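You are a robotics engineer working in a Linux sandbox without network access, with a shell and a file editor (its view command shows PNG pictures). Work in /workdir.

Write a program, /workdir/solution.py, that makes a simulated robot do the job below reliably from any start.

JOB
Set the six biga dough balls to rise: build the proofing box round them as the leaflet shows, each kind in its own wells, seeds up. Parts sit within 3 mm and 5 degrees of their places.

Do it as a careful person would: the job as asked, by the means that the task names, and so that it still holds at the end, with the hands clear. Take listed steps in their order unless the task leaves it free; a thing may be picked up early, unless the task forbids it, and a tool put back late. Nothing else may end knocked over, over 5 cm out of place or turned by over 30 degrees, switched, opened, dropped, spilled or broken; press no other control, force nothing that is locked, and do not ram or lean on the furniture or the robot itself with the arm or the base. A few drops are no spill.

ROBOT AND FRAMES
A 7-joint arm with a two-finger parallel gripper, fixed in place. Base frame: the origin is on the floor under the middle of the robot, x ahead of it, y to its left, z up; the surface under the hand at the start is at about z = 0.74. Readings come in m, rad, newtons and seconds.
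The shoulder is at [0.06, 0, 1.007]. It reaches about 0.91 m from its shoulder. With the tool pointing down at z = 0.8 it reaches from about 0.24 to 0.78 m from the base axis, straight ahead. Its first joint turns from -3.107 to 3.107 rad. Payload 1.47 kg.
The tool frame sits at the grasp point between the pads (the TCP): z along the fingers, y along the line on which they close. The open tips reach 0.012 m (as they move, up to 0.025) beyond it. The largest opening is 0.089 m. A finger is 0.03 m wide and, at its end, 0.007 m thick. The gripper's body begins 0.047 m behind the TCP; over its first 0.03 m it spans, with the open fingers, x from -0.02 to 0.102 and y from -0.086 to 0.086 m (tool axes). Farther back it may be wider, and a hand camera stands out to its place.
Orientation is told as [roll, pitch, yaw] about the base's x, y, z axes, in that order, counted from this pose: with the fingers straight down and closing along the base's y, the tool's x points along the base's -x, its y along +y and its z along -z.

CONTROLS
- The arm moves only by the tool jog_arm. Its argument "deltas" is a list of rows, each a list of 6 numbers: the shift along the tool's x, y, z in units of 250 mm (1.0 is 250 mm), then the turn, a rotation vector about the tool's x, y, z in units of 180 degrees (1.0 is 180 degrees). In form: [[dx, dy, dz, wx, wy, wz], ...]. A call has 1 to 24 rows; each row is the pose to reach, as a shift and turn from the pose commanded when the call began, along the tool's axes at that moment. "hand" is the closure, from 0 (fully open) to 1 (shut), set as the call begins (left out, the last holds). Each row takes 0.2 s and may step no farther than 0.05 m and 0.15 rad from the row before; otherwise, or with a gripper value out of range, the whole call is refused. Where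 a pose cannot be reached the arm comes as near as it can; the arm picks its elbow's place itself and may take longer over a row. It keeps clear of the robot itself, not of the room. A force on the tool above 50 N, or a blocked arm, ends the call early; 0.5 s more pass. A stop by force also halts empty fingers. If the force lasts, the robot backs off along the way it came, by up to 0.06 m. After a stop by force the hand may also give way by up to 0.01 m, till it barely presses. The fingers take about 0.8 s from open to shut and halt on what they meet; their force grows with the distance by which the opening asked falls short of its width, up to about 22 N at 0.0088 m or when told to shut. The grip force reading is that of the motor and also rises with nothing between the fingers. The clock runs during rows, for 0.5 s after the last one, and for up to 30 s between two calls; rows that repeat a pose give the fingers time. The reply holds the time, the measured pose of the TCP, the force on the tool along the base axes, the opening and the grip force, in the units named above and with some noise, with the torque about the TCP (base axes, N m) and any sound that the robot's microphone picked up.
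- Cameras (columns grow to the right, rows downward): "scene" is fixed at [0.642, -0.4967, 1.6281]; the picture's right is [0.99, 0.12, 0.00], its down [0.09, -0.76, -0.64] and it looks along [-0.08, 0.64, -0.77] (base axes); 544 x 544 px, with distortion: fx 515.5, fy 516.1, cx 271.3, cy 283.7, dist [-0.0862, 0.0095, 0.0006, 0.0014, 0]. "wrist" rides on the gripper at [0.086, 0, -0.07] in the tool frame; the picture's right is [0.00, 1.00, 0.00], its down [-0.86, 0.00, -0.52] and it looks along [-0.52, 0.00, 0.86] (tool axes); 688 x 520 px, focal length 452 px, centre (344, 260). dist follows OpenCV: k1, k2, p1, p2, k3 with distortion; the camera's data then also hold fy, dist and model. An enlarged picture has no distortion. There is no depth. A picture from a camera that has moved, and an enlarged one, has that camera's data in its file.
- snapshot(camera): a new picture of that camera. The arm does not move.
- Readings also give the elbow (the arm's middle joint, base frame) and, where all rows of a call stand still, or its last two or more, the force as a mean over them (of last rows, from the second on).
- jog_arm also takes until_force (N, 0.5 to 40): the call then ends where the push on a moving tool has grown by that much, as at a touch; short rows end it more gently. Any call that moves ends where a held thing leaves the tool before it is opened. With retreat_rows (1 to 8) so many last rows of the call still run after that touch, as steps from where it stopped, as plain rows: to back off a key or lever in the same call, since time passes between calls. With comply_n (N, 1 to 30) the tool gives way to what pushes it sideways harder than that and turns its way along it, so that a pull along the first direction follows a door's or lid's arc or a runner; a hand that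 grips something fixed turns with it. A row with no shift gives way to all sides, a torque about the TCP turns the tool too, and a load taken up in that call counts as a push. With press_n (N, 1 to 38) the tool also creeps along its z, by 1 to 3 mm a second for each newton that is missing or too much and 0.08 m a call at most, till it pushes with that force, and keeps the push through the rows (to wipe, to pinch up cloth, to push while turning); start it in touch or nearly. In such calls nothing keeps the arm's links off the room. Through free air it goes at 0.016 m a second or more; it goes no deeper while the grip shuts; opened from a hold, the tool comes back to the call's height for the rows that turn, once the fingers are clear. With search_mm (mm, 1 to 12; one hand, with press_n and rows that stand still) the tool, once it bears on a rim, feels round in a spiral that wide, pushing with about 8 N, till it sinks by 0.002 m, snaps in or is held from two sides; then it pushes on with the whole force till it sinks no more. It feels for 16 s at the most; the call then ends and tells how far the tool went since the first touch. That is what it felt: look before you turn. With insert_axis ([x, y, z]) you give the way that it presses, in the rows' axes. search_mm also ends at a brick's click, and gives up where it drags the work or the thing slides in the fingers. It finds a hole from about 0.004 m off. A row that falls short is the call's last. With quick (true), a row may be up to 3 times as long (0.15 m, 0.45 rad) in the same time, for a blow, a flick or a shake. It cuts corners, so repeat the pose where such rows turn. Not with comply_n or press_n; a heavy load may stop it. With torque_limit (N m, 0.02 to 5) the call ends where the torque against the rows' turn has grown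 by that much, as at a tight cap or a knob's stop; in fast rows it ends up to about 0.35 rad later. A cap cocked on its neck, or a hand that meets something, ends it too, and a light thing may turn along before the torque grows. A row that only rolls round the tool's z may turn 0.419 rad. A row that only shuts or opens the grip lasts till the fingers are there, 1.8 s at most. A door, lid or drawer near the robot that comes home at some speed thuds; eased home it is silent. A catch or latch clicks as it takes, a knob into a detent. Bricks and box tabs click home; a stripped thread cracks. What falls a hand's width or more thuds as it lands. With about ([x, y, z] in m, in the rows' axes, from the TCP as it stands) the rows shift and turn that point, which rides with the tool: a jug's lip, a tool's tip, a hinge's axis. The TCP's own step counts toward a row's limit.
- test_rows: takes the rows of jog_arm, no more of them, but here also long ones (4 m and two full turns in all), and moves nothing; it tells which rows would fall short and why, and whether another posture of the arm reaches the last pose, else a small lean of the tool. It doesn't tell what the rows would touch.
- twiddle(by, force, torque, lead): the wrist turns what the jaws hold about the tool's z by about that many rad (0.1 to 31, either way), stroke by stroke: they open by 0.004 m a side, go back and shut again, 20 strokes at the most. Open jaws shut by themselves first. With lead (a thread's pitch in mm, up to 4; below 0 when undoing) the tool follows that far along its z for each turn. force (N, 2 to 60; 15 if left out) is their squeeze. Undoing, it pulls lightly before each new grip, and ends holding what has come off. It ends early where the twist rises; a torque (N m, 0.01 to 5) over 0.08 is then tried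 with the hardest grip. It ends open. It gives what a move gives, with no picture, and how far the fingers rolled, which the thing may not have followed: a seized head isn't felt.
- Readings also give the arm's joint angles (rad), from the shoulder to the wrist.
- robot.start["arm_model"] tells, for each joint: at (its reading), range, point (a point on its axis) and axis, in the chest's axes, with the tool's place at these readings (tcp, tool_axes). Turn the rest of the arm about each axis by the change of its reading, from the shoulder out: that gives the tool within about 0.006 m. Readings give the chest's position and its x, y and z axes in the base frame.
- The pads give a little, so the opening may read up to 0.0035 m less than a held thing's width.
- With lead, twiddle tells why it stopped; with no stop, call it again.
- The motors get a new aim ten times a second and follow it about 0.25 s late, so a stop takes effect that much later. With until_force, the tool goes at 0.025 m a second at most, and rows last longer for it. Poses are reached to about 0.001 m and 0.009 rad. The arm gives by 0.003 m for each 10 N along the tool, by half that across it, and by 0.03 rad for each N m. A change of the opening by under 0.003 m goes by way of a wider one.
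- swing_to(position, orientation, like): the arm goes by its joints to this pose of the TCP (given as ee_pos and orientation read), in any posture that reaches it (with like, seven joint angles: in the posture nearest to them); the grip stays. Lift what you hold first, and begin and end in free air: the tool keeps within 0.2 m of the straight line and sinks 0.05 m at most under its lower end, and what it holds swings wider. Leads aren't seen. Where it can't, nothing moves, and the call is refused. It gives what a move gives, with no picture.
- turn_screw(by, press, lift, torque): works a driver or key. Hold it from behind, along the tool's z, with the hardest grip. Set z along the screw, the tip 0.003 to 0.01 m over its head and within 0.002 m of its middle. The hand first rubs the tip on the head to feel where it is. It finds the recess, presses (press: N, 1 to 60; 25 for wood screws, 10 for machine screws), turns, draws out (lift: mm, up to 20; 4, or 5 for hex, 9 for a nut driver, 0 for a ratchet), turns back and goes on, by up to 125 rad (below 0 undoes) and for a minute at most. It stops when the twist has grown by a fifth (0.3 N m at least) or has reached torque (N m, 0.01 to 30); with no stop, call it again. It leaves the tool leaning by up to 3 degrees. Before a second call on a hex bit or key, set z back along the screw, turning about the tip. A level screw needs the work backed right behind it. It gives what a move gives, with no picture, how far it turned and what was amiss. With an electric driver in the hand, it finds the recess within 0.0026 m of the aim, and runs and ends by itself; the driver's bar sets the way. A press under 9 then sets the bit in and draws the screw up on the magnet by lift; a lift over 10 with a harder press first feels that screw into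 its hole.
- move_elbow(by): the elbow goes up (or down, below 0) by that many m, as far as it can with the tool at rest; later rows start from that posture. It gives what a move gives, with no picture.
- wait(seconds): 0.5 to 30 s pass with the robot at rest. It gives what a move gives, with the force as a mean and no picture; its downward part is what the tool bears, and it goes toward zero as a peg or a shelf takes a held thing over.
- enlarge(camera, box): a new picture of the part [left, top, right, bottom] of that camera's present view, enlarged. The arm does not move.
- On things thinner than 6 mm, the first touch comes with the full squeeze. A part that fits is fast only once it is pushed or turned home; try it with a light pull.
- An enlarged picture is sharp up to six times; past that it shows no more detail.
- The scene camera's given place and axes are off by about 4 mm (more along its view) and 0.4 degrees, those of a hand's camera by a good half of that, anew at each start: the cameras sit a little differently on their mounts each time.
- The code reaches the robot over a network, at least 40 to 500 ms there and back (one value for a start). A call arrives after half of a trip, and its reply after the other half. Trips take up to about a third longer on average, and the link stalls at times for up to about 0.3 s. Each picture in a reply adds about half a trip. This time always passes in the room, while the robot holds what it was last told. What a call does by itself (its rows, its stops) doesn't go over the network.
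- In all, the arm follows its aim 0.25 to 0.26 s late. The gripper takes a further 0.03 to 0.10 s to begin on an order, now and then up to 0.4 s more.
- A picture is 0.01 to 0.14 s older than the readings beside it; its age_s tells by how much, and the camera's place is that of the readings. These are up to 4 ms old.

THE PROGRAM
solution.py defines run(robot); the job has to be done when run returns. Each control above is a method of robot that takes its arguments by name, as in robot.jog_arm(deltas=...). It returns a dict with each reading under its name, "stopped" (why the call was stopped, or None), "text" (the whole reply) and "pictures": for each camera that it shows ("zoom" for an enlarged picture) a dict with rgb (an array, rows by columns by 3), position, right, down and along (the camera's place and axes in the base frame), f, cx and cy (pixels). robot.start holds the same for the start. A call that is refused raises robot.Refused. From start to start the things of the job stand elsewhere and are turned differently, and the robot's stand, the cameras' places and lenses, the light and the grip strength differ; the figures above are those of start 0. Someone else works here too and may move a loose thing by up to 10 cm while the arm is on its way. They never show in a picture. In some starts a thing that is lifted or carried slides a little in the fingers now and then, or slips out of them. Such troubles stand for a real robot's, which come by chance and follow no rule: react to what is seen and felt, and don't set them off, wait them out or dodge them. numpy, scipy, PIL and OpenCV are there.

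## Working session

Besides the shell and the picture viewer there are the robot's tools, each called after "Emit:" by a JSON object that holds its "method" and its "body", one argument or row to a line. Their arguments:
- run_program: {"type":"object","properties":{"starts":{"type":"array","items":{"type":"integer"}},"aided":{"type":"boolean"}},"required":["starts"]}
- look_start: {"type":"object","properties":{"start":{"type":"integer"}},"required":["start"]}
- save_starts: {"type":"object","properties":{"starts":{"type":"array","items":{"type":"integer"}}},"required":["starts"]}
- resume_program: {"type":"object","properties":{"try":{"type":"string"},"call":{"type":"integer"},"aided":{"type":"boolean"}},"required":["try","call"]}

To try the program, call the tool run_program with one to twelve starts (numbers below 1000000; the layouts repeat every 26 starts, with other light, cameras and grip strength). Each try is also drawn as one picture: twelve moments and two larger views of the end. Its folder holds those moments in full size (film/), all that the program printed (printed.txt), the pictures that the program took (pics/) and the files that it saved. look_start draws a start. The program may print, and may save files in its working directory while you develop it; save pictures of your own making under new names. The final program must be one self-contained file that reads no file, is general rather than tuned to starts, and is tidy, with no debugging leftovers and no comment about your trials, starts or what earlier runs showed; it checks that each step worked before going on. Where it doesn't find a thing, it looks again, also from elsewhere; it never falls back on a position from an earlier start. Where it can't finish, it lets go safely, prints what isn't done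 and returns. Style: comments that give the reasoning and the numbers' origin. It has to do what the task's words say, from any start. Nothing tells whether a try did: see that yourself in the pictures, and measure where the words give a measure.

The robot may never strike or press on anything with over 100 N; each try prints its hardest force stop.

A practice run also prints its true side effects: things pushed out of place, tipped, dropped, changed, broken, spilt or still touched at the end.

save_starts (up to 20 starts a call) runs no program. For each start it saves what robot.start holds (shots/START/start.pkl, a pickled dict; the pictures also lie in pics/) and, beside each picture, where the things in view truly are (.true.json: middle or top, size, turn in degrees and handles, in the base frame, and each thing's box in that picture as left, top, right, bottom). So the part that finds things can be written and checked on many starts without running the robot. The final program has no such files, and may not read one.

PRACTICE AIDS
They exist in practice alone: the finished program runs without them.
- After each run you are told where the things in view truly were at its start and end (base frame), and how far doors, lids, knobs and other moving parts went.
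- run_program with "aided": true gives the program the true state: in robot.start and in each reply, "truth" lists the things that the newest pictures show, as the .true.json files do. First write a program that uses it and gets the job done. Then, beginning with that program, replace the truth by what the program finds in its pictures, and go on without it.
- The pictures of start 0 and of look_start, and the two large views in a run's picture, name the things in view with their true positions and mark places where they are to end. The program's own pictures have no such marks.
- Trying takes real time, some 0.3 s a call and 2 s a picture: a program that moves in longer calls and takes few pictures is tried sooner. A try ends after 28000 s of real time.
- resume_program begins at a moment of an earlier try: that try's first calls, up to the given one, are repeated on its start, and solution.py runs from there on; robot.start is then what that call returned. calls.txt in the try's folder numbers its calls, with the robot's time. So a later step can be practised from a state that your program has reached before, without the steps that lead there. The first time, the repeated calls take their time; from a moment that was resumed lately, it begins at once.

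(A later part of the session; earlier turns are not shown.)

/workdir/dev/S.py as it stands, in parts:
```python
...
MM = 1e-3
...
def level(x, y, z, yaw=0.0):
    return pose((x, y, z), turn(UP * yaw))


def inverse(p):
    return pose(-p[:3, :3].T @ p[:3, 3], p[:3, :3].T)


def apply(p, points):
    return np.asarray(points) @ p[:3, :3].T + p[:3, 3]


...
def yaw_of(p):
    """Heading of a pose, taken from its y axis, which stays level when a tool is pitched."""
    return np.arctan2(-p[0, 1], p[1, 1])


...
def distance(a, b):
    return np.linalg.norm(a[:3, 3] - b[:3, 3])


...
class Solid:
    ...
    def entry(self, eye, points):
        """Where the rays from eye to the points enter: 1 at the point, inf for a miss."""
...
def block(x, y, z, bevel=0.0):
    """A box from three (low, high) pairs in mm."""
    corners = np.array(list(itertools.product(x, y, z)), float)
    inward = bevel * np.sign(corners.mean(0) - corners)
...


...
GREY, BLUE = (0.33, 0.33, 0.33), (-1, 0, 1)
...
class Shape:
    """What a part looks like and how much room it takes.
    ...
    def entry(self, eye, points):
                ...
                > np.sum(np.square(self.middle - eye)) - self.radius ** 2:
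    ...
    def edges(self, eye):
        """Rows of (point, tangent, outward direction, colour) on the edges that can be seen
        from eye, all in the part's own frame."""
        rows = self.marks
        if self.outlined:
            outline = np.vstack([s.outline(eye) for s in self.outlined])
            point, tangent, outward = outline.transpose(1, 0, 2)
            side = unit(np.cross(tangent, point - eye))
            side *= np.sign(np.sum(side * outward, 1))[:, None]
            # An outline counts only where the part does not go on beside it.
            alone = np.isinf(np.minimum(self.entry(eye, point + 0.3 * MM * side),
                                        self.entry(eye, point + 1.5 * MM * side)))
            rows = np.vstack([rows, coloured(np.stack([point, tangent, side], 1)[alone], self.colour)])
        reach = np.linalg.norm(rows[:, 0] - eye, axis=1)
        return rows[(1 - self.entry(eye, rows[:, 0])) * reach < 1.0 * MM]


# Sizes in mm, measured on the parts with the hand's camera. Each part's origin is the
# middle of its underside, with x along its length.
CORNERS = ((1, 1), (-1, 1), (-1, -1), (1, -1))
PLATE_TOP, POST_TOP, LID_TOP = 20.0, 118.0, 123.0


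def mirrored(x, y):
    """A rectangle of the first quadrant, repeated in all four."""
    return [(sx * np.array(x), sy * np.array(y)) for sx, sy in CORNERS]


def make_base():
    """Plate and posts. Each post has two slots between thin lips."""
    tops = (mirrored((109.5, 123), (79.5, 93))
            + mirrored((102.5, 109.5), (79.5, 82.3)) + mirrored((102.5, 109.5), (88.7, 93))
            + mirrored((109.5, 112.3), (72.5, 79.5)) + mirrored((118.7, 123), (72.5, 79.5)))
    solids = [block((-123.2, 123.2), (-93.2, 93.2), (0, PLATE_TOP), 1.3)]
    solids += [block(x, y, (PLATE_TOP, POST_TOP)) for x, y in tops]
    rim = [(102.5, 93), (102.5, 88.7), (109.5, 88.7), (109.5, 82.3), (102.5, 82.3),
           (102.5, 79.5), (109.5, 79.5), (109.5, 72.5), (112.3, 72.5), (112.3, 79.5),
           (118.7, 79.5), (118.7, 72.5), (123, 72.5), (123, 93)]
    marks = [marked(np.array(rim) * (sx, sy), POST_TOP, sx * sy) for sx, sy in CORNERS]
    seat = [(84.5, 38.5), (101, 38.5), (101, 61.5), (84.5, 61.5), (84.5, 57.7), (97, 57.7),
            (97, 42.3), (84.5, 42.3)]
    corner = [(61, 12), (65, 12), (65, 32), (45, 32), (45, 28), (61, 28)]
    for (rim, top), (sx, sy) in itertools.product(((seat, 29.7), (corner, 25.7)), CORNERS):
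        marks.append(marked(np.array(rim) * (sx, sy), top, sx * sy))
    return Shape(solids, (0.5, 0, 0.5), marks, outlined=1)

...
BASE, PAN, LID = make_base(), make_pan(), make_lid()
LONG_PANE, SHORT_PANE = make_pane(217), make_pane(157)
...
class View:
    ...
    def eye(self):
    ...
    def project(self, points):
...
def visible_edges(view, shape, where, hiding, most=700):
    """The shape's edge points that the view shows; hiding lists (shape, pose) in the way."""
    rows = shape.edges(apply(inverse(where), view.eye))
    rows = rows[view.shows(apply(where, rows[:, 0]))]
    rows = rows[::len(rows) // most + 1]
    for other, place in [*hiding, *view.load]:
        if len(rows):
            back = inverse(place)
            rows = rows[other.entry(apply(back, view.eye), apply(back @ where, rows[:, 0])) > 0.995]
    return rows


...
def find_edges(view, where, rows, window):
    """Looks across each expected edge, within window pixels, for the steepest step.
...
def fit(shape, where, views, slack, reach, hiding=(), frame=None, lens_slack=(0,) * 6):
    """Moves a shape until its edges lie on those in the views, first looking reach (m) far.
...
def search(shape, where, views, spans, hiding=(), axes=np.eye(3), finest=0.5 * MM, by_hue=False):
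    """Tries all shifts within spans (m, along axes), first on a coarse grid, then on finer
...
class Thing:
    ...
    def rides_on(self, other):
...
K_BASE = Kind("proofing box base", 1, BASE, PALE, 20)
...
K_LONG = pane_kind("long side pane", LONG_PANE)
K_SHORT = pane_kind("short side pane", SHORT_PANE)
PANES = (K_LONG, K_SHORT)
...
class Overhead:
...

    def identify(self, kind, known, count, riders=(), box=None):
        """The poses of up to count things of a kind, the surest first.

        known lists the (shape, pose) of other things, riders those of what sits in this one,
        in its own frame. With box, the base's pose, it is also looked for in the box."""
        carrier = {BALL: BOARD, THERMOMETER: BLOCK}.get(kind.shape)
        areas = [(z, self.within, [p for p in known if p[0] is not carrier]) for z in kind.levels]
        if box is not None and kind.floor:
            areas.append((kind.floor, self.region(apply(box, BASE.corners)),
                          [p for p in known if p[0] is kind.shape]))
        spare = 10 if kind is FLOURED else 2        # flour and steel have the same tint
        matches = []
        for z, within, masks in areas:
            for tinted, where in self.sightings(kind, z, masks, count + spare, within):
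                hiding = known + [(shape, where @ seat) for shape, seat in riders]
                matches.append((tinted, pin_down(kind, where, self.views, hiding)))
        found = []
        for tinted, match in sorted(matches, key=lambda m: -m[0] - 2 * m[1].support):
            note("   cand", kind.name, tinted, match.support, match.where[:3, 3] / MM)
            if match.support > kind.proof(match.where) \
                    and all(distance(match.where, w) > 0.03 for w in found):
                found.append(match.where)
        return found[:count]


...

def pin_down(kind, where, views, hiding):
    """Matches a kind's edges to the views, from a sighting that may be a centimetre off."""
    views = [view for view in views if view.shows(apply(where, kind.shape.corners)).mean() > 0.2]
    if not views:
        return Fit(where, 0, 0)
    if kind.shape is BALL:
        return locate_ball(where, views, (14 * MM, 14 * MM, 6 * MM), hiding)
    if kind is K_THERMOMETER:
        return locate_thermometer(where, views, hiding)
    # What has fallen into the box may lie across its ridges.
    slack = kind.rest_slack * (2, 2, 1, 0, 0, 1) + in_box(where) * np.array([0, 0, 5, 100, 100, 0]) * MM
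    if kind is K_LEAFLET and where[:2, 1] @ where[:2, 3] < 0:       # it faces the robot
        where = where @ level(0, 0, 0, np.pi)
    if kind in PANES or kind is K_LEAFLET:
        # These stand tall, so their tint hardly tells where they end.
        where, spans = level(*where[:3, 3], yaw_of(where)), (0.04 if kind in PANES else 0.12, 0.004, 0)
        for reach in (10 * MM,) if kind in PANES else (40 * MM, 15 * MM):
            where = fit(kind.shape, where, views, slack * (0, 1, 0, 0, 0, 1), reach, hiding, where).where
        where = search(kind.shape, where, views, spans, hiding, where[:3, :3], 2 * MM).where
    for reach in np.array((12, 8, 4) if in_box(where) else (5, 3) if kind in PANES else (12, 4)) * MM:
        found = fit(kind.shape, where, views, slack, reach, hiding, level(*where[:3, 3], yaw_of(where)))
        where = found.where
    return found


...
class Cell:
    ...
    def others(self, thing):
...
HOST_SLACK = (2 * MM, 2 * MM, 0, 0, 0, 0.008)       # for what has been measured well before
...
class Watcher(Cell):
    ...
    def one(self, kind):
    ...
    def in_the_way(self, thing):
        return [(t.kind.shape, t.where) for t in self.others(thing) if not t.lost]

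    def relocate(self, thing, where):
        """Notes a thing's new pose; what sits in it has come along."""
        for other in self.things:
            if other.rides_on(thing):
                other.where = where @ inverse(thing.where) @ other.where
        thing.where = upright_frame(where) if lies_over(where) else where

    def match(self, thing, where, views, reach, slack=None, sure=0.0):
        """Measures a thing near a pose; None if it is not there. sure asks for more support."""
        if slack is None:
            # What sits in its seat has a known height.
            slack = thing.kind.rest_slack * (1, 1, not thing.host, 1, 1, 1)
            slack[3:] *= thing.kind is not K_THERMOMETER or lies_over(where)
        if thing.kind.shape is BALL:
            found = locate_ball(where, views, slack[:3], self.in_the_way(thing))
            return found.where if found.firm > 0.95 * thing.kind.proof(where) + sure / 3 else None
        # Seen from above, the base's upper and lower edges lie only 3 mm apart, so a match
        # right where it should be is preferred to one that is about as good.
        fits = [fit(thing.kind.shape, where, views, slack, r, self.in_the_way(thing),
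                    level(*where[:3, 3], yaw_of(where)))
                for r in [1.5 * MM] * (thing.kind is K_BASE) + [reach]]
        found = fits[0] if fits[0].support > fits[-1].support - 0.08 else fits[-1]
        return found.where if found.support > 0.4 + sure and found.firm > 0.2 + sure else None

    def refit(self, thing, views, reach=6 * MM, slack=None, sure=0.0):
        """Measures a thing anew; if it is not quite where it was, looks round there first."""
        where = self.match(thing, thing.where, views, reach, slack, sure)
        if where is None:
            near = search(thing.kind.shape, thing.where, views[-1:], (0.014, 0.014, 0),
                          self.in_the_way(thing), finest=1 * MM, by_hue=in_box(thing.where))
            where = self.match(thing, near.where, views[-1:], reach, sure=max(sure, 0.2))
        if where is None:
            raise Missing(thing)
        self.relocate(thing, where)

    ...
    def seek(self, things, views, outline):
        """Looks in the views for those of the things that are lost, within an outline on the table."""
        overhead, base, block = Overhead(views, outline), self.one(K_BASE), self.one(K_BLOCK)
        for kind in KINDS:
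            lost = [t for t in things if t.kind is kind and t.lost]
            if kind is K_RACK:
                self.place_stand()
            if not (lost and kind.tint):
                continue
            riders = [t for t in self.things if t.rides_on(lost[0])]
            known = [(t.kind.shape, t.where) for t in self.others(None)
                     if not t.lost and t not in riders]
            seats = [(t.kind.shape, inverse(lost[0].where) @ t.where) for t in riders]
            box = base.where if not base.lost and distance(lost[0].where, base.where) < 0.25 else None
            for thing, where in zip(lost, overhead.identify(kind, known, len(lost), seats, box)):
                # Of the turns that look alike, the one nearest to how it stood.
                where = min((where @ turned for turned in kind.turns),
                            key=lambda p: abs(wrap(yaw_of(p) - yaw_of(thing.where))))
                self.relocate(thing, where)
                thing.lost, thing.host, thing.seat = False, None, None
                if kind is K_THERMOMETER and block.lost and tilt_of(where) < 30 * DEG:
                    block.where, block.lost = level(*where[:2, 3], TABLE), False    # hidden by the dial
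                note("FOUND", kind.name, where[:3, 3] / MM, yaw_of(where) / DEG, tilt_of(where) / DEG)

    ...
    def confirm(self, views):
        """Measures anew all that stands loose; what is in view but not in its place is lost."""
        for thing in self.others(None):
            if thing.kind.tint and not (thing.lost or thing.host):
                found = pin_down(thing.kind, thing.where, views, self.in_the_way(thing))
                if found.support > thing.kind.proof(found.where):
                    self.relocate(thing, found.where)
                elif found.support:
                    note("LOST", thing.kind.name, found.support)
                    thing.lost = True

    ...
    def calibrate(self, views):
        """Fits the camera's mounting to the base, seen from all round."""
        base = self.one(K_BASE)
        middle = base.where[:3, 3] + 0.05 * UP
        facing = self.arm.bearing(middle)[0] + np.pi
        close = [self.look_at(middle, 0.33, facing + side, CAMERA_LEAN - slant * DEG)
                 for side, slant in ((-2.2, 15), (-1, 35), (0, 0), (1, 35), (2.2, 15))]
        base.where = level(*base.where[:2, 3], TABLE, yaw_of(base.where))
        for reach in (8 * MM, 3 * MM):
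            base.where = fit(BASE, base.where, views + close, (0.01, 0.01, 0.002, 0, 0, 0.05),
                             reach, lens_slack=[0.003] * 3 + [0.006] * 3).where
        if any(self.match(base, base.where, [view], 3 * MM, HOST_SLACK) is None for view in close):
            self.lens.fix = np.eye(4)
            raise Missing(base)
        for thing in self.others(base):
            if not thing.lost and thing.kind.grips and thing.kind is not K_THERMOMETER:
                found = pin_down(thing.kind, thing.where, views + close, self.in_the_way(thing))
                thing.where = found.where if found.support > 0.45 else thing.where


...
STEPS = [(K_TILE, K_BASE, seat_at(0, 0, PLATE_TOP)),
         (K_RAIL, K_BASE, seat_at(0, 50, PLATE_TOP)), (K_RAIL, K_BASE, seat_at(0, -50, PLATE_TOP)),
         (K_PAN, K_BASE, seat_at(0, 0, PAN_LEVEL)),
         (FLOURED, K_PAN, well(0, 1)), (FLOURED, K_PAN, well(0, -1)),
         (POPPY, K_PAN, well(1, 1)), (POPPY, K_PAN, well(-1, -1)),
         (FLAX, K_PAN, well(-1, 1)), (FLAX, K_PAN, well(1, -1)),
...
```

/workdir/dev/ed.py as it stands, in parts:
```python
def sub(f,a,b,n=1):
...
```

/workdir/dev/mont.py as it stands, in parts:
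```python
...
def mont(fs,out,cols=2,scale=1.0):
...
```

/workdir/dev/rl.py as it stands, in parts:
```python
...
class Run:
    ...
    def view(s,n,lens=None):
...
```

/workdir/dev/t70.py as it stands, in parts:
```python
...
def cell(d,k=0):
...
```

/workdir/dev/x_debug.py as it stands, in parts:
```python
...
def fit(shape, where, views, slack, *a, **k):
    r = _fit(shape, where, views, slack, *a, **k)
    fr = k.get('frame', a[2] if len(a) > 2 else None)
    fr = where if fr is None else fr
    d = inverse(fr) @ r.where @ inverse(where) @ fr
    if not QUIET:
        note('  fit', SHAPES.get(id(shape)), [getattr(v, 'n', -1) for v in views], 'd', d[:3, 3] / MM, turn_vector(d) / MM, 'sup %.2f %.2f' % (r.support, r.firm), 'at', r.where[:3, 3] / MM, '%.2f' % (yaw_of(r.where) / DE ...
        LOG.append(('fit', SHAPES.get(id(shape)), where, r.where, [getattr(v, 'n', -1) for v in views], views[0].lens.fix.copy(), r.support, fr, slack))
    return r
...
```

View /workdir/v/a.png

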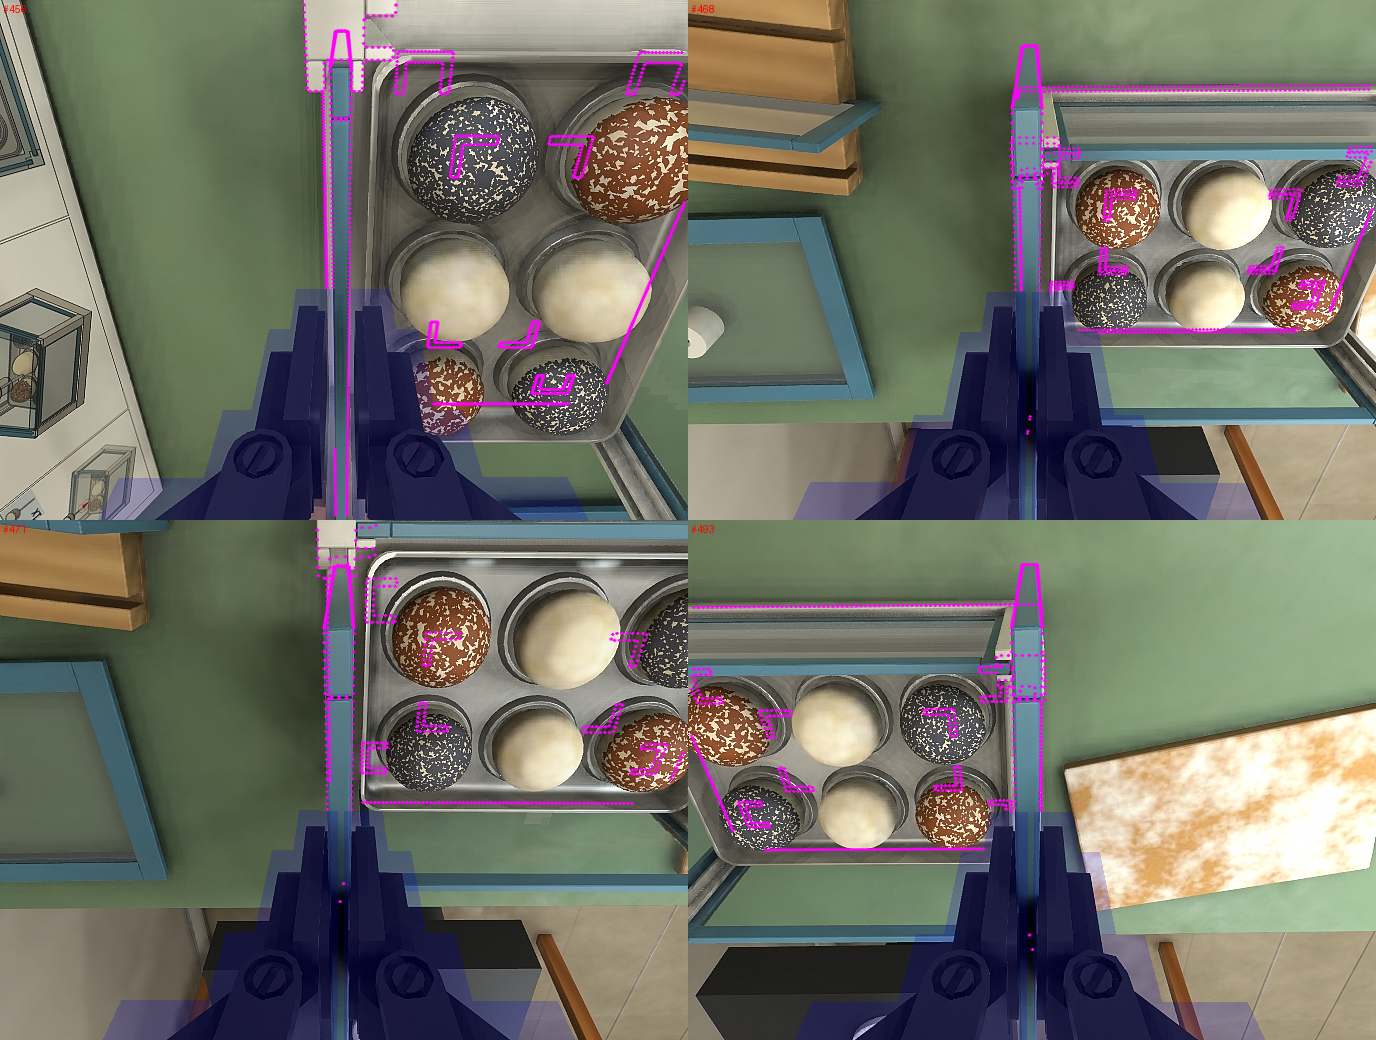

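```bash
cd /workdir; cat dev/t70.py dev/ed.py dev/two.sh; ls -d runs/029* runs/03*; grep -n "^check" runs/032_start105/log.txt | tail -6
```

```text
from rl import *
import types,sys
def restore(c, st):
    a = c.arm; a.rest, a.rest_tool, a.pivots, a.axes, a.limits = st["model"]
    c.lens.fix, c.lens.cast, c.table = st['fix'], st['cast'], st['table'].astype(float); c.walls = st.get('walls', c.walls); c.drawn = st.get('drawn', 0); c.arm.aim = st['aim']; c.arm.asked_gap = st['asked']
    for t, (k, w, h, si, lost) in zip(c.things, st['things']):
        t.home = w; t.where, t.host, t.seat, t.lost = w, c.things[h] if h >= 0 else None, STEPS[si[0]][2] if si else None, lost
def cell(d,k=0):
    r=Run(d); st=[e[1] for e in r.log if e[0]=='state'][k]
    s0=pickle.load(open(glob.glob('shots/*/start.pkl')[0],'rb'))
    c=Job(types.SimpleNamespace(start=s0)); restore(c,st); return r,c
if __name__=='__main__':
    r,c=cell('028_start68'); t=c.one(K_TILE); goal=c.one(K_BASE).where@STEPS[0][2]
    cloud=c.obstacles(t,t.where)
    for g in K_TILE.grips:
        tool=t.where@g.taking
        near={o.kind.name:round(c.room(tool,g.width+APPROACH_PLAY,o.cloud)/MM,1) for o in c.others(t)}
        print('%.1f'%g.cost,'lean %.0f'%(lean_of(tool)/DEG),c.reaches(tool),sorted(near.items(),key=lambda x:x[1])[:2],c.best_place(t,inverse(g.tool),g.width,[goal])[0])
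    v=r.view(sorted(r.e)[1]); 
    n=min(sorted(r.e)[:12],key=lambda n:np.linalg.norm(r.view(n).project(t.where[:3,3])[0]-(344,230))); Image.fromarray(r.view(n).raw).save('v/a.png')
def sub(f,a,b,n=1):
    p='/workdir/dev/src/'+f; s=open(p).read(); assert s.count(a)>=1,(f,a)
    if n==1: assert s.count(a)==1,(f,a,s.count(a))
    open(p,'w').write(s.replace(a,b))
def between(f,a,b,new):
    p='/workdir/dev/src/'+f; s=open(p).read(); i=s.index(a); j=s.index(b,i) if b else len(s)
    open(p,'w').write(s[:i]+new+s[j:])
#!/bin/bash
export OMP_NUM_THREADS=1 OPENBLAS_NUM_THREADS=1
python3 $1 0 ${@:2} > /tmp/a.txt 2>&1 & python3 $1 1 ${@:2} > /tmp/b.txt 2>&1; wait; cat /tmp/a.txt /tmp/b.txt | sort
runs/029_start69
runs/029_start70
runs/029_start71
runs/029_start72
runs/029_start73
runs/029_start74
runs/030_start72
runs/031_start100
runs/031_start101
runs/031_start103
runs/031_start79
runs/031_start81
runs/031_start91
runs/031_start96
runs/031_start99
runs/032_start105
runs/032_start124
runs/032_start126
runs/032_start75
runs/032_start76
runs/032_start77
runs/032_start78
runs/032_start80
runs/032_start82
runs/032_start83
1205:check [0.01,-0.5,-0.] 0 1.675e-05
1284:check [-0.01,1.,0.] 0 1.743e-05
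1335:check [-0.68,-0.54,0.] 0.204 0.0367
1381:check [0.73,0.92,0.] 0.0374 0.1026
1427:check [-1.1,-0.04,0.] 0.2842 0.07237
1491:check [-0.34,-0.48,0.] 0.1645 0.238
```

```bash
cd /workdir; cat > /tmp/e1.py <<'E'
from ed import *
sub('50_vision.py','''    rows = rows[::len(rows) // most + 1]
    for other, place in [*hiding, *view.load]:
        if len(rows):
            back = inverse(place)
            rows = rows[other.entry(apply(back, view.eye), apply(back @ where, rows[:, 0])) > 0.995]
    return rows
''','''    back = inverse(where)
    return unhidden(rows[::len(rows) // most + 1], apply(back, view.eye),
                    [(other, back @ place) for other, place in [*hiding, *view.load]])
''')
sub('30_shapes.py','''        return rows[(1 - self.entry(eye, rows[:, 0])) * reach < 1.0 * MM]
''','''        return rows[(1 - self.entry(eye, rows[:, 0])) * reach < 1.0 * MM]


def unhidden(rows, eye, parts):
    """The edge points that none of the parts, given as (shape, pose), hides from eye."""
    for shape, where in parts:
        if len(rows):
            back = inverse(where)
            rows = rows[shape.entry(apply(back, eye), apply(back, rows[:, 0])) > 0.995]
    return rows


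class Filled:
    """A shape with what sits in it, as (shape, pose in its frame), to be matched as one.

    All these parts hide edges. Panes also add their own: they sit snugly, and of the filled
    base hardly more shows than the rim of its plate, whose two edges are easily confused."""

    def __init__(self, shape, riders):
        self.parts, self.rough = [(shape, np.eye(4)), *riders], shape.rough

    def edges(self, eye):
        found = []
        for k, (shape, where) in enumerate(self.parts):
            if k == 0 or shape in (LONG_PANE, SHORT_PANE):
                rows = shape.edges(apply(inverse(where), eye))
                rows[:, :3] = rows[:, :3] @ where[:3, :3].T
                rows[:, 0] += where[:3, 3]
                found.append(unhidden(rows, eye, self.parts[:k] + self.parts[k + 1:]))
        return np.vstack(found)
''')
sub('75_watch.py','''        return [(t.kind.shape, t.where) for t in self.others(thing) if not t.lost]
''','''        return [(t.kind.shape, t.where) for t in self.others(thing)
                if not (t.lost or t.rides_on(thing))]

    def figure(self, thing):
        """The shape by which a thing is matched, as it is filled by now."""
        riders = [(t.kind.shape, inverse(thing.where) @ t.where) for t in self.things if t.rides_on(thing)]
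        return Filled(thing.kind.shape, riders) if riders else thing.kind.shape
''')
sub('75_watch.py','fits = [fit(thing.kind.shape, where, views, slack, r,','fits = [fit(self.figure(thing), where, views, slack, r,')
sub('75_watch.py','near = search(thing.kind.shape, thing.where,','near = search(self.figure(thing), thing.where,')
sub('75_watch.py','''            riders = [t for t in self.things if t.rides_on(lost[0])]
            known = [(t.kind.shape, t.where) for t in self.others(None)
                     if not t.lost and t not in riders]
            seats = [(t.kind.shape, inverse(lost[0].where) @ t.where) for t in riders]
            box = base.where if not base.lost and distance(lost[0].where, base.where) < 0.25 else None
            for thing, where in zip(lost, overhead.identify(kind, known, len(lost), seats, box)):
''','''            box = base.where if not base.lost and distance(lost[0].where, base.where) < 0.25 else None
            found = overhead.identify(kind, self.figure(lost[0]), self.in_the_way(lost[0]), len(lost), box)
            for thing, where in zip(lost, found):
''')
sub('75_watch.py','found = pin_down(thing.kind, thing.where, views, self.in_the_way(thing))','found = pin_down(thing.kind, self.figure(thing), thing.where, views, self.in_the_way(thing))')
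sub('75_watch.py','found = pin_down(thing.kind, thing.where, views + close, self.in_the_way(thing))','found = pin_down(thing.kind, thing.kind.shape, thing.where, views + close, self.in_the_way(thing))')
sub('65_find.py','''    def identify(self, kind, known, count, riders=(), box=None):
        """The poses of up to count things of a kind, the surest first.

        known lists the (shape, pose) of other things, riders those of what sits in this one,
        in its own frame. With box, the base's pose, it is also looked for in the box."""''','''    def identify(self, kind, figure, known, count, box=None):
        """The poses of up to count things of a kind, with the shape figure, the surest first.

        known lists the (shape, pose) of other things. With box, the base's pose, they are
        also looked for in the box."""''')
sub('65_find.py','''                hiding = known + [(shape, where @ seat) for shape, seat in riders]
                matches.append((tinted, pin_down(kind, where, self.views, hiding)))''','''                matches.append((tinted, pin_down(kind, figure, where, self.views, known)))''')
sub('65_find.py','def pin_down(kind, where, views, hiding):','def pin_down(kind, figure, where, views, hiding):')
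sub('65_find.py','found = fit(kind.shape, where, views, slack, reach, hiding, level(*where[:3, 3], yaw_of(where)))','found = fit(figure, where, views, slack, reach, hiding, level(*where[:3, 3], yaw_of(where)))')
E
cd dev; PYTHONPATH=. python3 /tmp/e1.py; sed -i "s/SHAPES.get(id(shape))/SHAPES.get(id(getattr(shape, 'parts', [[shape]])[0][0]))/g" x_debug.py; cd ..; python3 dev/build.py dev/x_debug.py dev/x_run.py
cat > dev/t77.py <<'E'
from t70 import *
import S
S.QUIET=True; S.note=lambda *a:None
k=int(sys.argv[1]); runs=sorted(glob.glob('runs/029*')+glob.glob('runs/030*')+glob.glob('runs/032*'))[k::2]
if len(sys.argv)>2: runs=[d for d in runs if sys.argv[2] in d]
for d in runs:
    r=Run(d); sts=[e[1] for e in r.log if e[0]=='state']
    out=[]
    for j,st in enumerate(sts[:-1] if sts and sts[-1]['n']==16 else sts):
        if not 11<=st['n']<=14: continue
        _,c=cell(d,j); end=sts[j+1]['call'] if j+1<len(sts) else 1e9
        base=c.one(K_BASE); name={11:'LONG_PANE',12:'SHORT_PANE',13:'SHORT_PANE',14:'LID'}[st['n']]
        c.held=[t for t in c.things if t.kind is STEPS[st['n']][0] and not t.host][0]
        seen=[]
        for e in r.fits:
            if e[1]=='BASE' and st['call']<e[4][-1]<end and e[4] not in seen and len(seen)<2:
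                seen.append(e[4]); vs=[r.view(n,c.lens) for n in e[4]]
                for v in vs:
                    L=[f for f in r.fits if f[1]==name and f[4]==[v.n]]
                    v.load=[(getattr(S,name),max(L,key=lambda f:f[6])[3])] if L else []
                T=[t for t in vs[0].truth or [] if 'box base' in t['name']]
                old=[f for f in r.fits if f[1]=='BASE' and f[4]==e[4]][:2]; old=old[0] if old[0][6]>old[-1][6]-.08 else old[-1]
                fits=[fit(c.figure(base),base.where,vs,HOST_SLACK,x,c.in_the_way(base),level(*base.where[:3,3],yaw_of(base.where))) for x in (1.5*MM,(5 if len(vs)==1 else 3)*MM)]
                f=fits[0] if fits[0].support>fits[1].support-.08 else fits[1]
                err=lambda w:((apply(w,BASE.middle)-T[0]['centre'])@w[:3,:3])[:2]/MM if T else None
                print(d[5:],st['n'],e[4],'old',err(old[3]),'%.2f'%old[6],'new',err(f.where),'%.2f %.2f'%(f.support,f.firm),'wide',err(fits[1].where),'%.2f'%fits[1].support)
                c.relocate(base,f.where)
E
time dev/two.sh dev/t77.py
```

```text
                               ~~~~^^^^^^^^^^^^^^^^^^^
    r=Run(d); sts=[e[1] for e in r.log if e[0]=='state']
    s.dir=d; s.log=pickle.load(open(d+'/log.pkl','rb'))
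  File "/workdir/dev/rl.py", line 8, in __init__
  File "/workdir/dev/t77.py", line 7, in <module>
029_start69 11 [330, 333] old [-0.05  0.04] 0.91 new [-0.09 -0.05] 0.66 0.56 wide [-0.09 -0.05] 0.65
029_start69 11 [330] old [-0.1   0.52] 0.98 new [-0.12  0.26] 0.65 0.61 wide [-0.12  0.26] 0.65
029_start69 12 [356, 359] old [-0.77  0.05] 0.95 new [-0.54 -0.32] 0.65 0.61 wide [-0.54 -0.32] 0.65
029_start69 12 [356] old [-1.03  0.04] 0.85 new [-0.49 -0.23] 0.64 0.62 wide [-0.51 -0.22] 0.64
029_start69 13 [381, 384] old [-0.17  0.24] 0.97 new [ 0.11 -0.24] 0.56 0.48 wide [ 0.11 -0.24] 0.56
029_start69 13 [381] old [-0.28  0.29] 0.89 new [-0.59 -0.11] 0.56 0.45 wide [-0.53 -0.11] 0.58
029_start69 14 [409, 412] old [-0.22  0.09] 0.64 new [0.53 0.28] 0.26 0.10 wide [0.53 0.28] 0.27
029_start69 14 [409] old [-0.03  0.1 ] 0.89 new [0.   0.27] 0.36 0.16 wide [0.02 0.28] 0.36
029_start72 11 [380, 383] old [ 0.98 -0.01] 0.92 new [ 0.89 -0.12] 0.71 0.66 wide [ 0.89 -0.12] 0.71
029_start72 11 [380] old [0.89 0.02] 0.88 new [ 0.84 -0.21] 0.68 0.68 wide [ 3.48 -0.27] 0.56
029_start72 12 [416, 419] old [ 0.39 -0.17] 0.96 new [ 0.46 -0.73] 0.62 0.36 wide [ 0.46 -0.74] 0.61
029_start72 12 [416] old [ 0.28 -0.17] 0.98 new [ 0.31 -0.18] 0.72 0.63 wide [ 0.31 -0.18] 0.72
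029_start72 13 [441, 444] old [1.03 0.01] 0.94 new [ 1.01 -0.45] 0.58 0.53 wide [ 0.98 -0.46] 0.58
029_start72 13 [441] old [1.07 0.02] 0.89 new [ 0.94 -0.07] 0.65 0.65 wide [ 0.95 -0.07] 0.65
029_start72 14 [477, 480] old [ 0.51 -0.18] 0.57 new [0.52 0.09] 0.25 0.07 wide [0.52 0.1 ] 0.24
029_start72 14 [477] old [ 0.55 -0.17] 0.88 new [0.5 0.1] 0.35 0.18 wide [0.5  0.11] 0.35
029_start73 11 [433, 436] old [-0.05  0.46] 0.99 new [-0.04  0.36] 0.72 0.67 wide [-0.03  0.36] 0.72
029_start73 11 [433] old [-0.05  0.42] 0.91 new [-0.04  0.29] 0.71 0.60 wide [-0.05  0.29] 0.71
029_start73 12 [459, 462] old [-0.16 -0.06] 0.97 new [-0.43  0.29] 0.68 0.67 wide [-0.45  0.29] 0.68
029_start73 12 [459] old [-0.36 -0.09] 0.85 new [-0.54  0.14] 0.62 0.62 wide [-0.54  0.14] 0.63
029_start73 13 [486, 489] old [0.64 0.52] 0.94 new [ 0.19 -0.15] 0.52 0.57 wide [ 0.19 -0.15] 0.52
029_start73 13 [486] old [0.65 0.53] 0.86 new [0.26 0.18] 0.61 0.59 wide [0.48 0.59] 0.68
029_start73 14 [512, 515] old [0.17 0.05] 0.61 new [0.4  0.16] 0.26 0.08 wide [0.4  0.16] 0.26
029_start73 14 [512] old [0.21 0.05] 0.94 new [0.4  0.18] 0.36 0.19 wide [0.42 0.18] 0.37
029_start74 11 [456, 459] old [-0.39  0.17] 0.91 new [-0.38  0.27] 0.65 0.66 wide [-0.38  0.27] 0.65
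029_start74 11 [456] old [-0.34  0.14] 0.89 new [-0.34  0.25] 0.63 0.59 wide [2.23 0.28] 0.49
029_start74 12 [484, 487] old [-1.22 -0.08] 1.00 new [-0.67 -0.4 ] 0.56 0.61 wide [-0.67 -0.4 ] 0.56
029_start74 12 [484] old [-1.29 -0.07] 0.89 new [-0.02 -0.42] 0.53 0.52 wide [-1.05  0.04] 0.60
029_start74 13 [511, 514] old [-0.88 -0.08] 0.98 new [-0.89 -0.32] 0.66 0.63 wide [-0.9  -0.32] 0.67
029_start74 13 [511] old [-1.03 -0.11] 0.93 new [-1.06 -0.07] 0.64 0.65 wide [-1.03 -0.04] 0.66
029_start74 14 [536, 539] old [-1.33 -0.24] 0.61 new [-0.98 -0.4 ] 0.24 0.06 wide [-0.94 -0.38] 0.24
029_start74 14 [536] old [-1.34 -0.23] 0.93 new [-1.04 -0.35] 0.33 0.14 wide [-1.04 -0.35] 0.33
032_start105 11 [443, 446] old [0.28 0.26] 0.74 new [0.31 0.98] 0.58 0.45 wide [0.31 0.98] 0.58
032_start105 11 [443] old [0.3  0.27] 0.82 new [0.3  0.76] 0.66 0.54 wide [0.3  0.76] 0.66
032_start105 12 [468, 471] old [-0.26  2.81] 0.82 new [ 0.05 -0.19] 0.52 0.53 wide [ 0.05 -0.2 ] 0.52
032_start105 12 [468] old [-0.4   2.79] 0.86 new [-0.32  0.67] 0.63 0.63 wide [-0.32  0.67] 0.63
032_start105 13 [493, 496] old [0.26 2.76] 0.87 new [0.23 3.53] 0.42 0.36 wide [0.23 3.53] 0.42
032_start105 13 [493] old [0.49 2.76] 0.90 new [0.33 2.77] 0.30 0.28 wide [0.5  2.76] 0.31
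032_start105 14 [529, 532] old [-0.89  2.85] 0.54 new [-0.48 -0.01] 0.30 0.06 wide [-0.46 -0.01] 0.30
032_start105 14 [529] old [-0.28  2.85] 0.71 new [-0.52 -0.02] 0.37 0.17 wide [-0.52 -0.02] 0.37
032_start126 11 [398, 401] old [-0.13  0.91] 0.84 new [-0.09  0.52] 0.60 0.57 wide [-0.14  0.86] 0.63
032_start126 11 [398] old [0.03 0.7 ] 0.85 new [0.05 0.4 ] 0.62 0.55 wide [2.68 0.3 ] 0.50
032_start126 12 [424, 427] old [-0.1   0.62] 0.98 new [-0.41 -0.18] 0.54 0.47 wide [-0.41 -0.18] 0.53
032_start126 12 [424] old [-0.16  0.64] 0.91 new [-0.07  0.66] 0.61 0.55 wide [-0.36 -0.04] 0.57
032_start126 13 [450, 453] old [0.   0.54] 0.78 new [0.74 1.57] 0.51 0.55 wide [0.74 1.57] 0.51
032_start126 13 [450] old [-0.13  0.53] 0.70 new [0.41 0.51] 0.43 0.32 wide [0.53 1.56] 0.46
032_start126 14 [477, 480] old [0.04 0.89] 0.62 new [1.49 0.87] 0.21 0.04 wide [1.39 1.77] 0.18
032_start126 14 [477] old [0.02 0.89] 0.90 new [0.74 0.89] 0.23 0.10 wide [-1.67  1.72] 0.27
032_start76 11 [383, 386] old [0.03 0.41] 0.92 new [0.03 0.3 ] 0.68 0.68 wide [0.03 0.3 ] 0.68
032_start76 11 [383] old [0.15 0.54] 0.98 new [0.14 0.36] 0.66 0.58 wide [0.13 0.36] 0.67
032_start76 12 [409, 412] old [-0.2   0.55] 0.97 new [-0.15  0.43] 0.60 0.54 wide [-0.15  0.43] 0.60
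032_start76 12 [409] old [-0.21  0.57] 0.96 new [-0.06  0.5 ] 0.66 0.66 wide [-0.06  0.5 ] 0.66
032_start76 13 [435, 438] old [ 0.04 -0.01] 0.87 new [0.38 0.35] 0.55 0.51 wide [0.38 0.35] 0.55
032_start76 13 [435] old [ 0.07 -0.02] 0.74 new [0.15 0.39] 0.62 0.58 wide [0.22 0.38] 0.63
032_start76 14 [460, 463] old [-0.21  0.08] 0.63 new [-0.68  0.21] 0.26 0.07 wide [-1.09  0.21] 0.26
032_start76 14 [460] old [-0.29  0.07] 0.92 new [-0.54  0.2 ] 0.37 0.14 wide [-3.04  0.2 ] 0.39
032_start78 11 [444, 447] old [0.79 0.16] 0.94 new [ 0.73 -0.21] 0.65 0.66 wide [ 0.74 -0.16] 0.65
032_start78 11 [444] old [0.76 0.1 ] 0.93 new [ 0.77 -0.27] 0.65 0.57 wide [ 0.77 -0.26] 0.65
032_start78 12 [477, 480] old [ 0.47 -0.29] 0.91 new [ 0.58 -0.69] 0.70 0.61 wide [ 0.59 -0.69] 0.69
032_start78 12 [477] old [ 0.45 -0.27] 0.89 new [ 0.82 -0.59] 0.68 0.62 wide [ 0.84 -0.59] 0.68
032_start78 13 [518, 521] old [ 0.81 -0.68] 0.99 new [0.85 0.1 ] 0.64 0.62 wide [0.85 0.1 ] 0.64
032_start78 13 [518] old [ 0.93 -0.73] 1.00 new [ 1.02 -0.72] 0.69 0.63 wide [ 1.02 -0.72] 0.69
032_start78 14 [559, 562] old [ 3.02 -3.11] 0.61 new [ 1.75 -1.11] 0.24 0.10 wide [ 3.06 -1.09] 0.30
032_start78 14 [559] old [ 3.07 -3.1 ] 0.82 new [ 1.28 -1.13] 0.30 0.08 wide [0.75 0.01] 0.30
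032_start82 11 [354, 357] old [-0.55  0.36] 0.92 new [-0.66  0.11] 0.69 0.73 wide [-0.66  0.11] 0.69
032_start82 11 [354] old [-1.07  0.49] 0.92 new [-1.06  0.2 ] 0.65 0.65 wide [-1.06  0.21] 0.65
032_start82 12 [381, 384] old [-1.06 -0.09] 0.94 new [-1.05 -0.1 ] 0.61 0.55 wide [-1.05 -0.1 ] 0.61
032_start82 12 [381] old [-0.65 -0.09] 0.90 new [-0.87 -0.16] 0.69 0.65 wide [-0.87 -0.16] 0.69
032_start82 13 [407, 410] old [-0.2   0.02] 0.97 new [-0.29 -0.13] 0.67 0.70 wide [-0.28 -0.13] 0.68
032_start82 13 [407] old [0.01 0.04] 0.97 new [-0.03 -0.03] 0.62 0.54 wide [-0.03 -0.03] 0.62
032_start82 14 [435, 438] old [-0.45 -0.26] 0.60 new [-1.69 -0.15] 0.26 0.04 wide [-1.69 -0.15] 0.26
032_start82 14 [435] old [-0.46 -0.26] 0.94 new [-1.65 -0.15] 0.39 0.20 wide [-1.62 -0.15] 0.39
FileNotFoundError: [Errno 2] No such file or directory: 'runs/030_start72/log.pkl'
Traceback (most recent call last):
real	1m20.871s
user	1m45.719s
sys	0m0.637s
```

```bash
cd /workdir; cat > dev/t78.py <<'E'
from t70 import *
import S
S.QUIET=True; S.note=lambda *a:None
ims=[]
for d,n in [a.split(':') for a in sys.argv[1:]]:
    n=int(n); r=Run(d); sts=[e[1] for e in r.log if e[0]=='state']; j=max(k for k,s in enumerate(sts) if s['call']<n); st=sts[j]
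    _,c=cell(d,j); base=c.one(K_BASE); name={10:'LONG_PANE',11:'LONG_PANE',12:'SHORT_PANE',13:'SHORT_PANE',14:'LID'}[st['n']]
    c.held=[t for t in c.things if t.kind is STEPS[st['n']][0] and not t.host][0]
    v=r.view(n,c.lens); L=[f for f in r.fits if f[1]==name and f[4]==[v.n]]; v.load=[(getattr(S,name),max(L,key=lambda f:f[6])[3])] if L else []
    f=fit(c.figure(base),base.where,[v],HOST_SLACK,1.5*MM,c.in_the_way(base),level(*base.where[:3,3],yaw_of(base.where)))
    rows=visible_edges(v,c.figure(base),f.where,c.in_the_way(base)); px,nm,stp=find_edges(v,f.where,rows,2)
    p=v.project(apply(f.where,rows[:,0]))[0]; e=np.linalg.norm(px-p,axis=1)
    I=Image.fromarray(v.raw).resize((1376,1040),Image.BICUBIC); D=ImageDraw.Draw(I)
    for q,ee,s in zip(p,e,stp): x,y=2*q+1; D.ellipse((x-1.5,y-1.5,x+1.5,y+1.5),fill='lime' if ee<1.2 and s>2.5 else 'yellow' if s>2.5 else 'red')
    ims.append(np.array(I)); print(f.support,len(rows))
mont(ims,'v/a.png',1,1)
E
python3 dev/t78.py 032_start78:559 032_start76:435
```

```text
0.3047138047138047 593
0.6153846153846154 377
```

View /workdir/v/a.png

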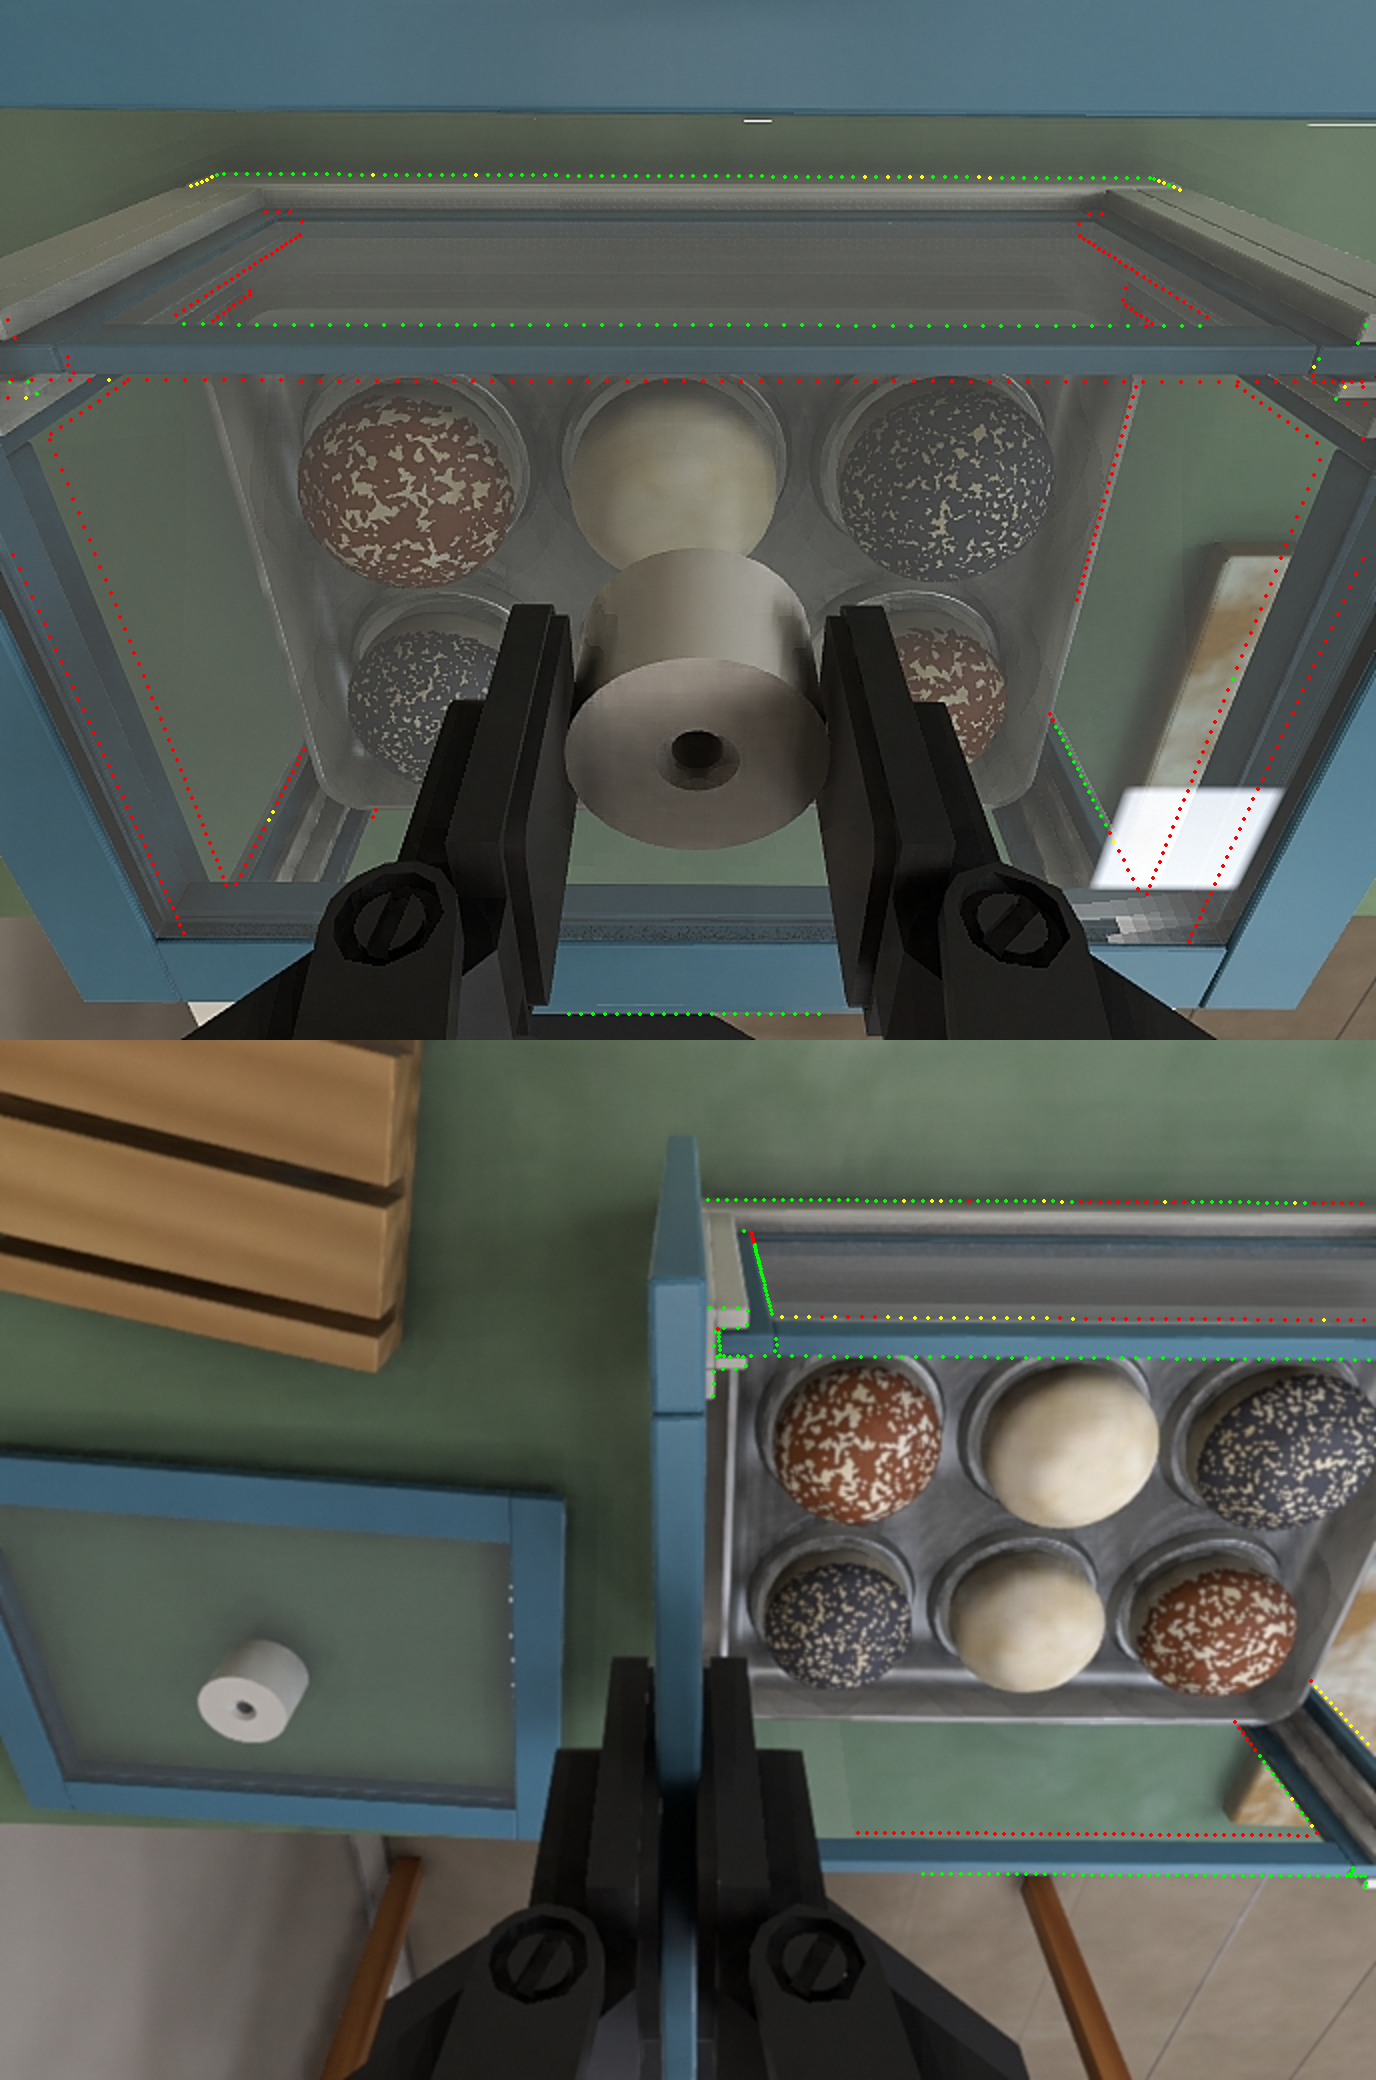

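```bash
cd /workdir; cat > dev/t79.py <<'E'
from t70 import *
import S
S.QUIET=True; S.note=lambda *a:None
def mk(length,z0,w):
    x, y = length / 2, (-2.5, 2.5)
    bars = [block((-x, x), y, (z0, 98)), block((-x, w - x), y, (0, 98)), block((x - w, x), y, (0, 98))]
    return Shape(bars, BLUE)
data=[]
for d,n in [a.split(':') for a in '032_start76:435 032_start76:460 029_start69:381 029_start69:409 029_start73:486 029_start73:512 032_start82:407 032_start82:435 029_start72:477 029_start72:441'.split()]:
    n=int(n); r=Run(d); sts=[e[1] for e in r.log if e[0]=='state']; j=max(k for k,s in enumerate(sts) if s['call']<n); st=sts[j]
    _,c=cell(d,j); base=c.one(K_BASE); name={10:'LONG_PANE',11:'LONG_PANE',12:'SHORT_PANE',13:'SHORT_PANE',14:'LID'}[st['n']]
    c.held=[t for t in c.things if t.kind is STEPS[st['n']][0] and not t.host][0]
    v=r.view(n,c.lens); L=[f for f in r.fits if f[1]==name and f[4]==[v.n]]; v.load=[(getattr(S,name),max(L,key=lambda f:f[6])[3])] if L else []
    for t in c.things:
        if t.kind in PANES and t.host: data.append((v,t,c.in_the_way(t)))
for z0,w in [(86,12),(87,12),(88,12),(89,12),(90,12),(91,12),(92,12),(89,10),(89,11),(89,13)]:
    sh={K_LONG:mk(217,z0,w),K_SHORT:mk(157,z0,w)}
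    s=[fit(sh[t.kind],t.where,[v],np.array([1,1,0,0,0,3])*MM,2*MM,h,t.where).support for v,t,h in data]
    print(z0,w,'%.3f'%np.mean(s),np.array(s)[:14])
E
python3 dev/t79.py
```

```text
86 12 0.322 [0.52 0.63 0.22 0.43 0.42 0.17 0.16 0.4  0.63 0.14 0.4  0.44 0.12 0.21]
87 12 0.354 [0.52 0.63 0.22 0.42 0.42 0.14 0.16 0.4  0.63 0.14 0.4  0.44 0.44 0.21]
88 12 0.455 [0.92 0.95 0.22 0.19 0.45 0.15 0.4  0.84 0.87 0.14 0.5  0.   0.44 0.2 ]
89 12 0.506 [0.94 0.96 0.22 0.   0.68 0.15 0.48 0.83 0.98 0.14 0.7  0.   0.46 0.33]
90 12 0.499 [0.94 0.95 0.22 0.   0.68 0.15 0.47 0.83 0.99 0.14 0.67 0.   0.46 0.34]
91 12 0.380 [0.52 0.94 0.22 0.   0.44 0.01 0.39 0.39 0.98 0.14 0.41 0.   0.45 0.19]
92 12 0.327 [0.51 0.63 0.22 0.   0.41 0.01 0.17 0.39 0.98 0.14 0.39 0.   0.41 0.19]
89 10 0.501 [0.93 0.78 0.23 0.   0.68 0.14 0.5  0.84 0.96 0.15 0.7  0.   0.38 0.33]
89 11 0.513 [0.94 0.95 0.23 0.   0.69 0.14 0.51 0.84 0.95 0.14 0.7  0.   0.47 0.32]
89 13 0.500 [0.94 0.91 0.22 0.   0.68 0.16 0.42 0.83 0.98 0.14 0.69 0.   0.42 0.32]
```

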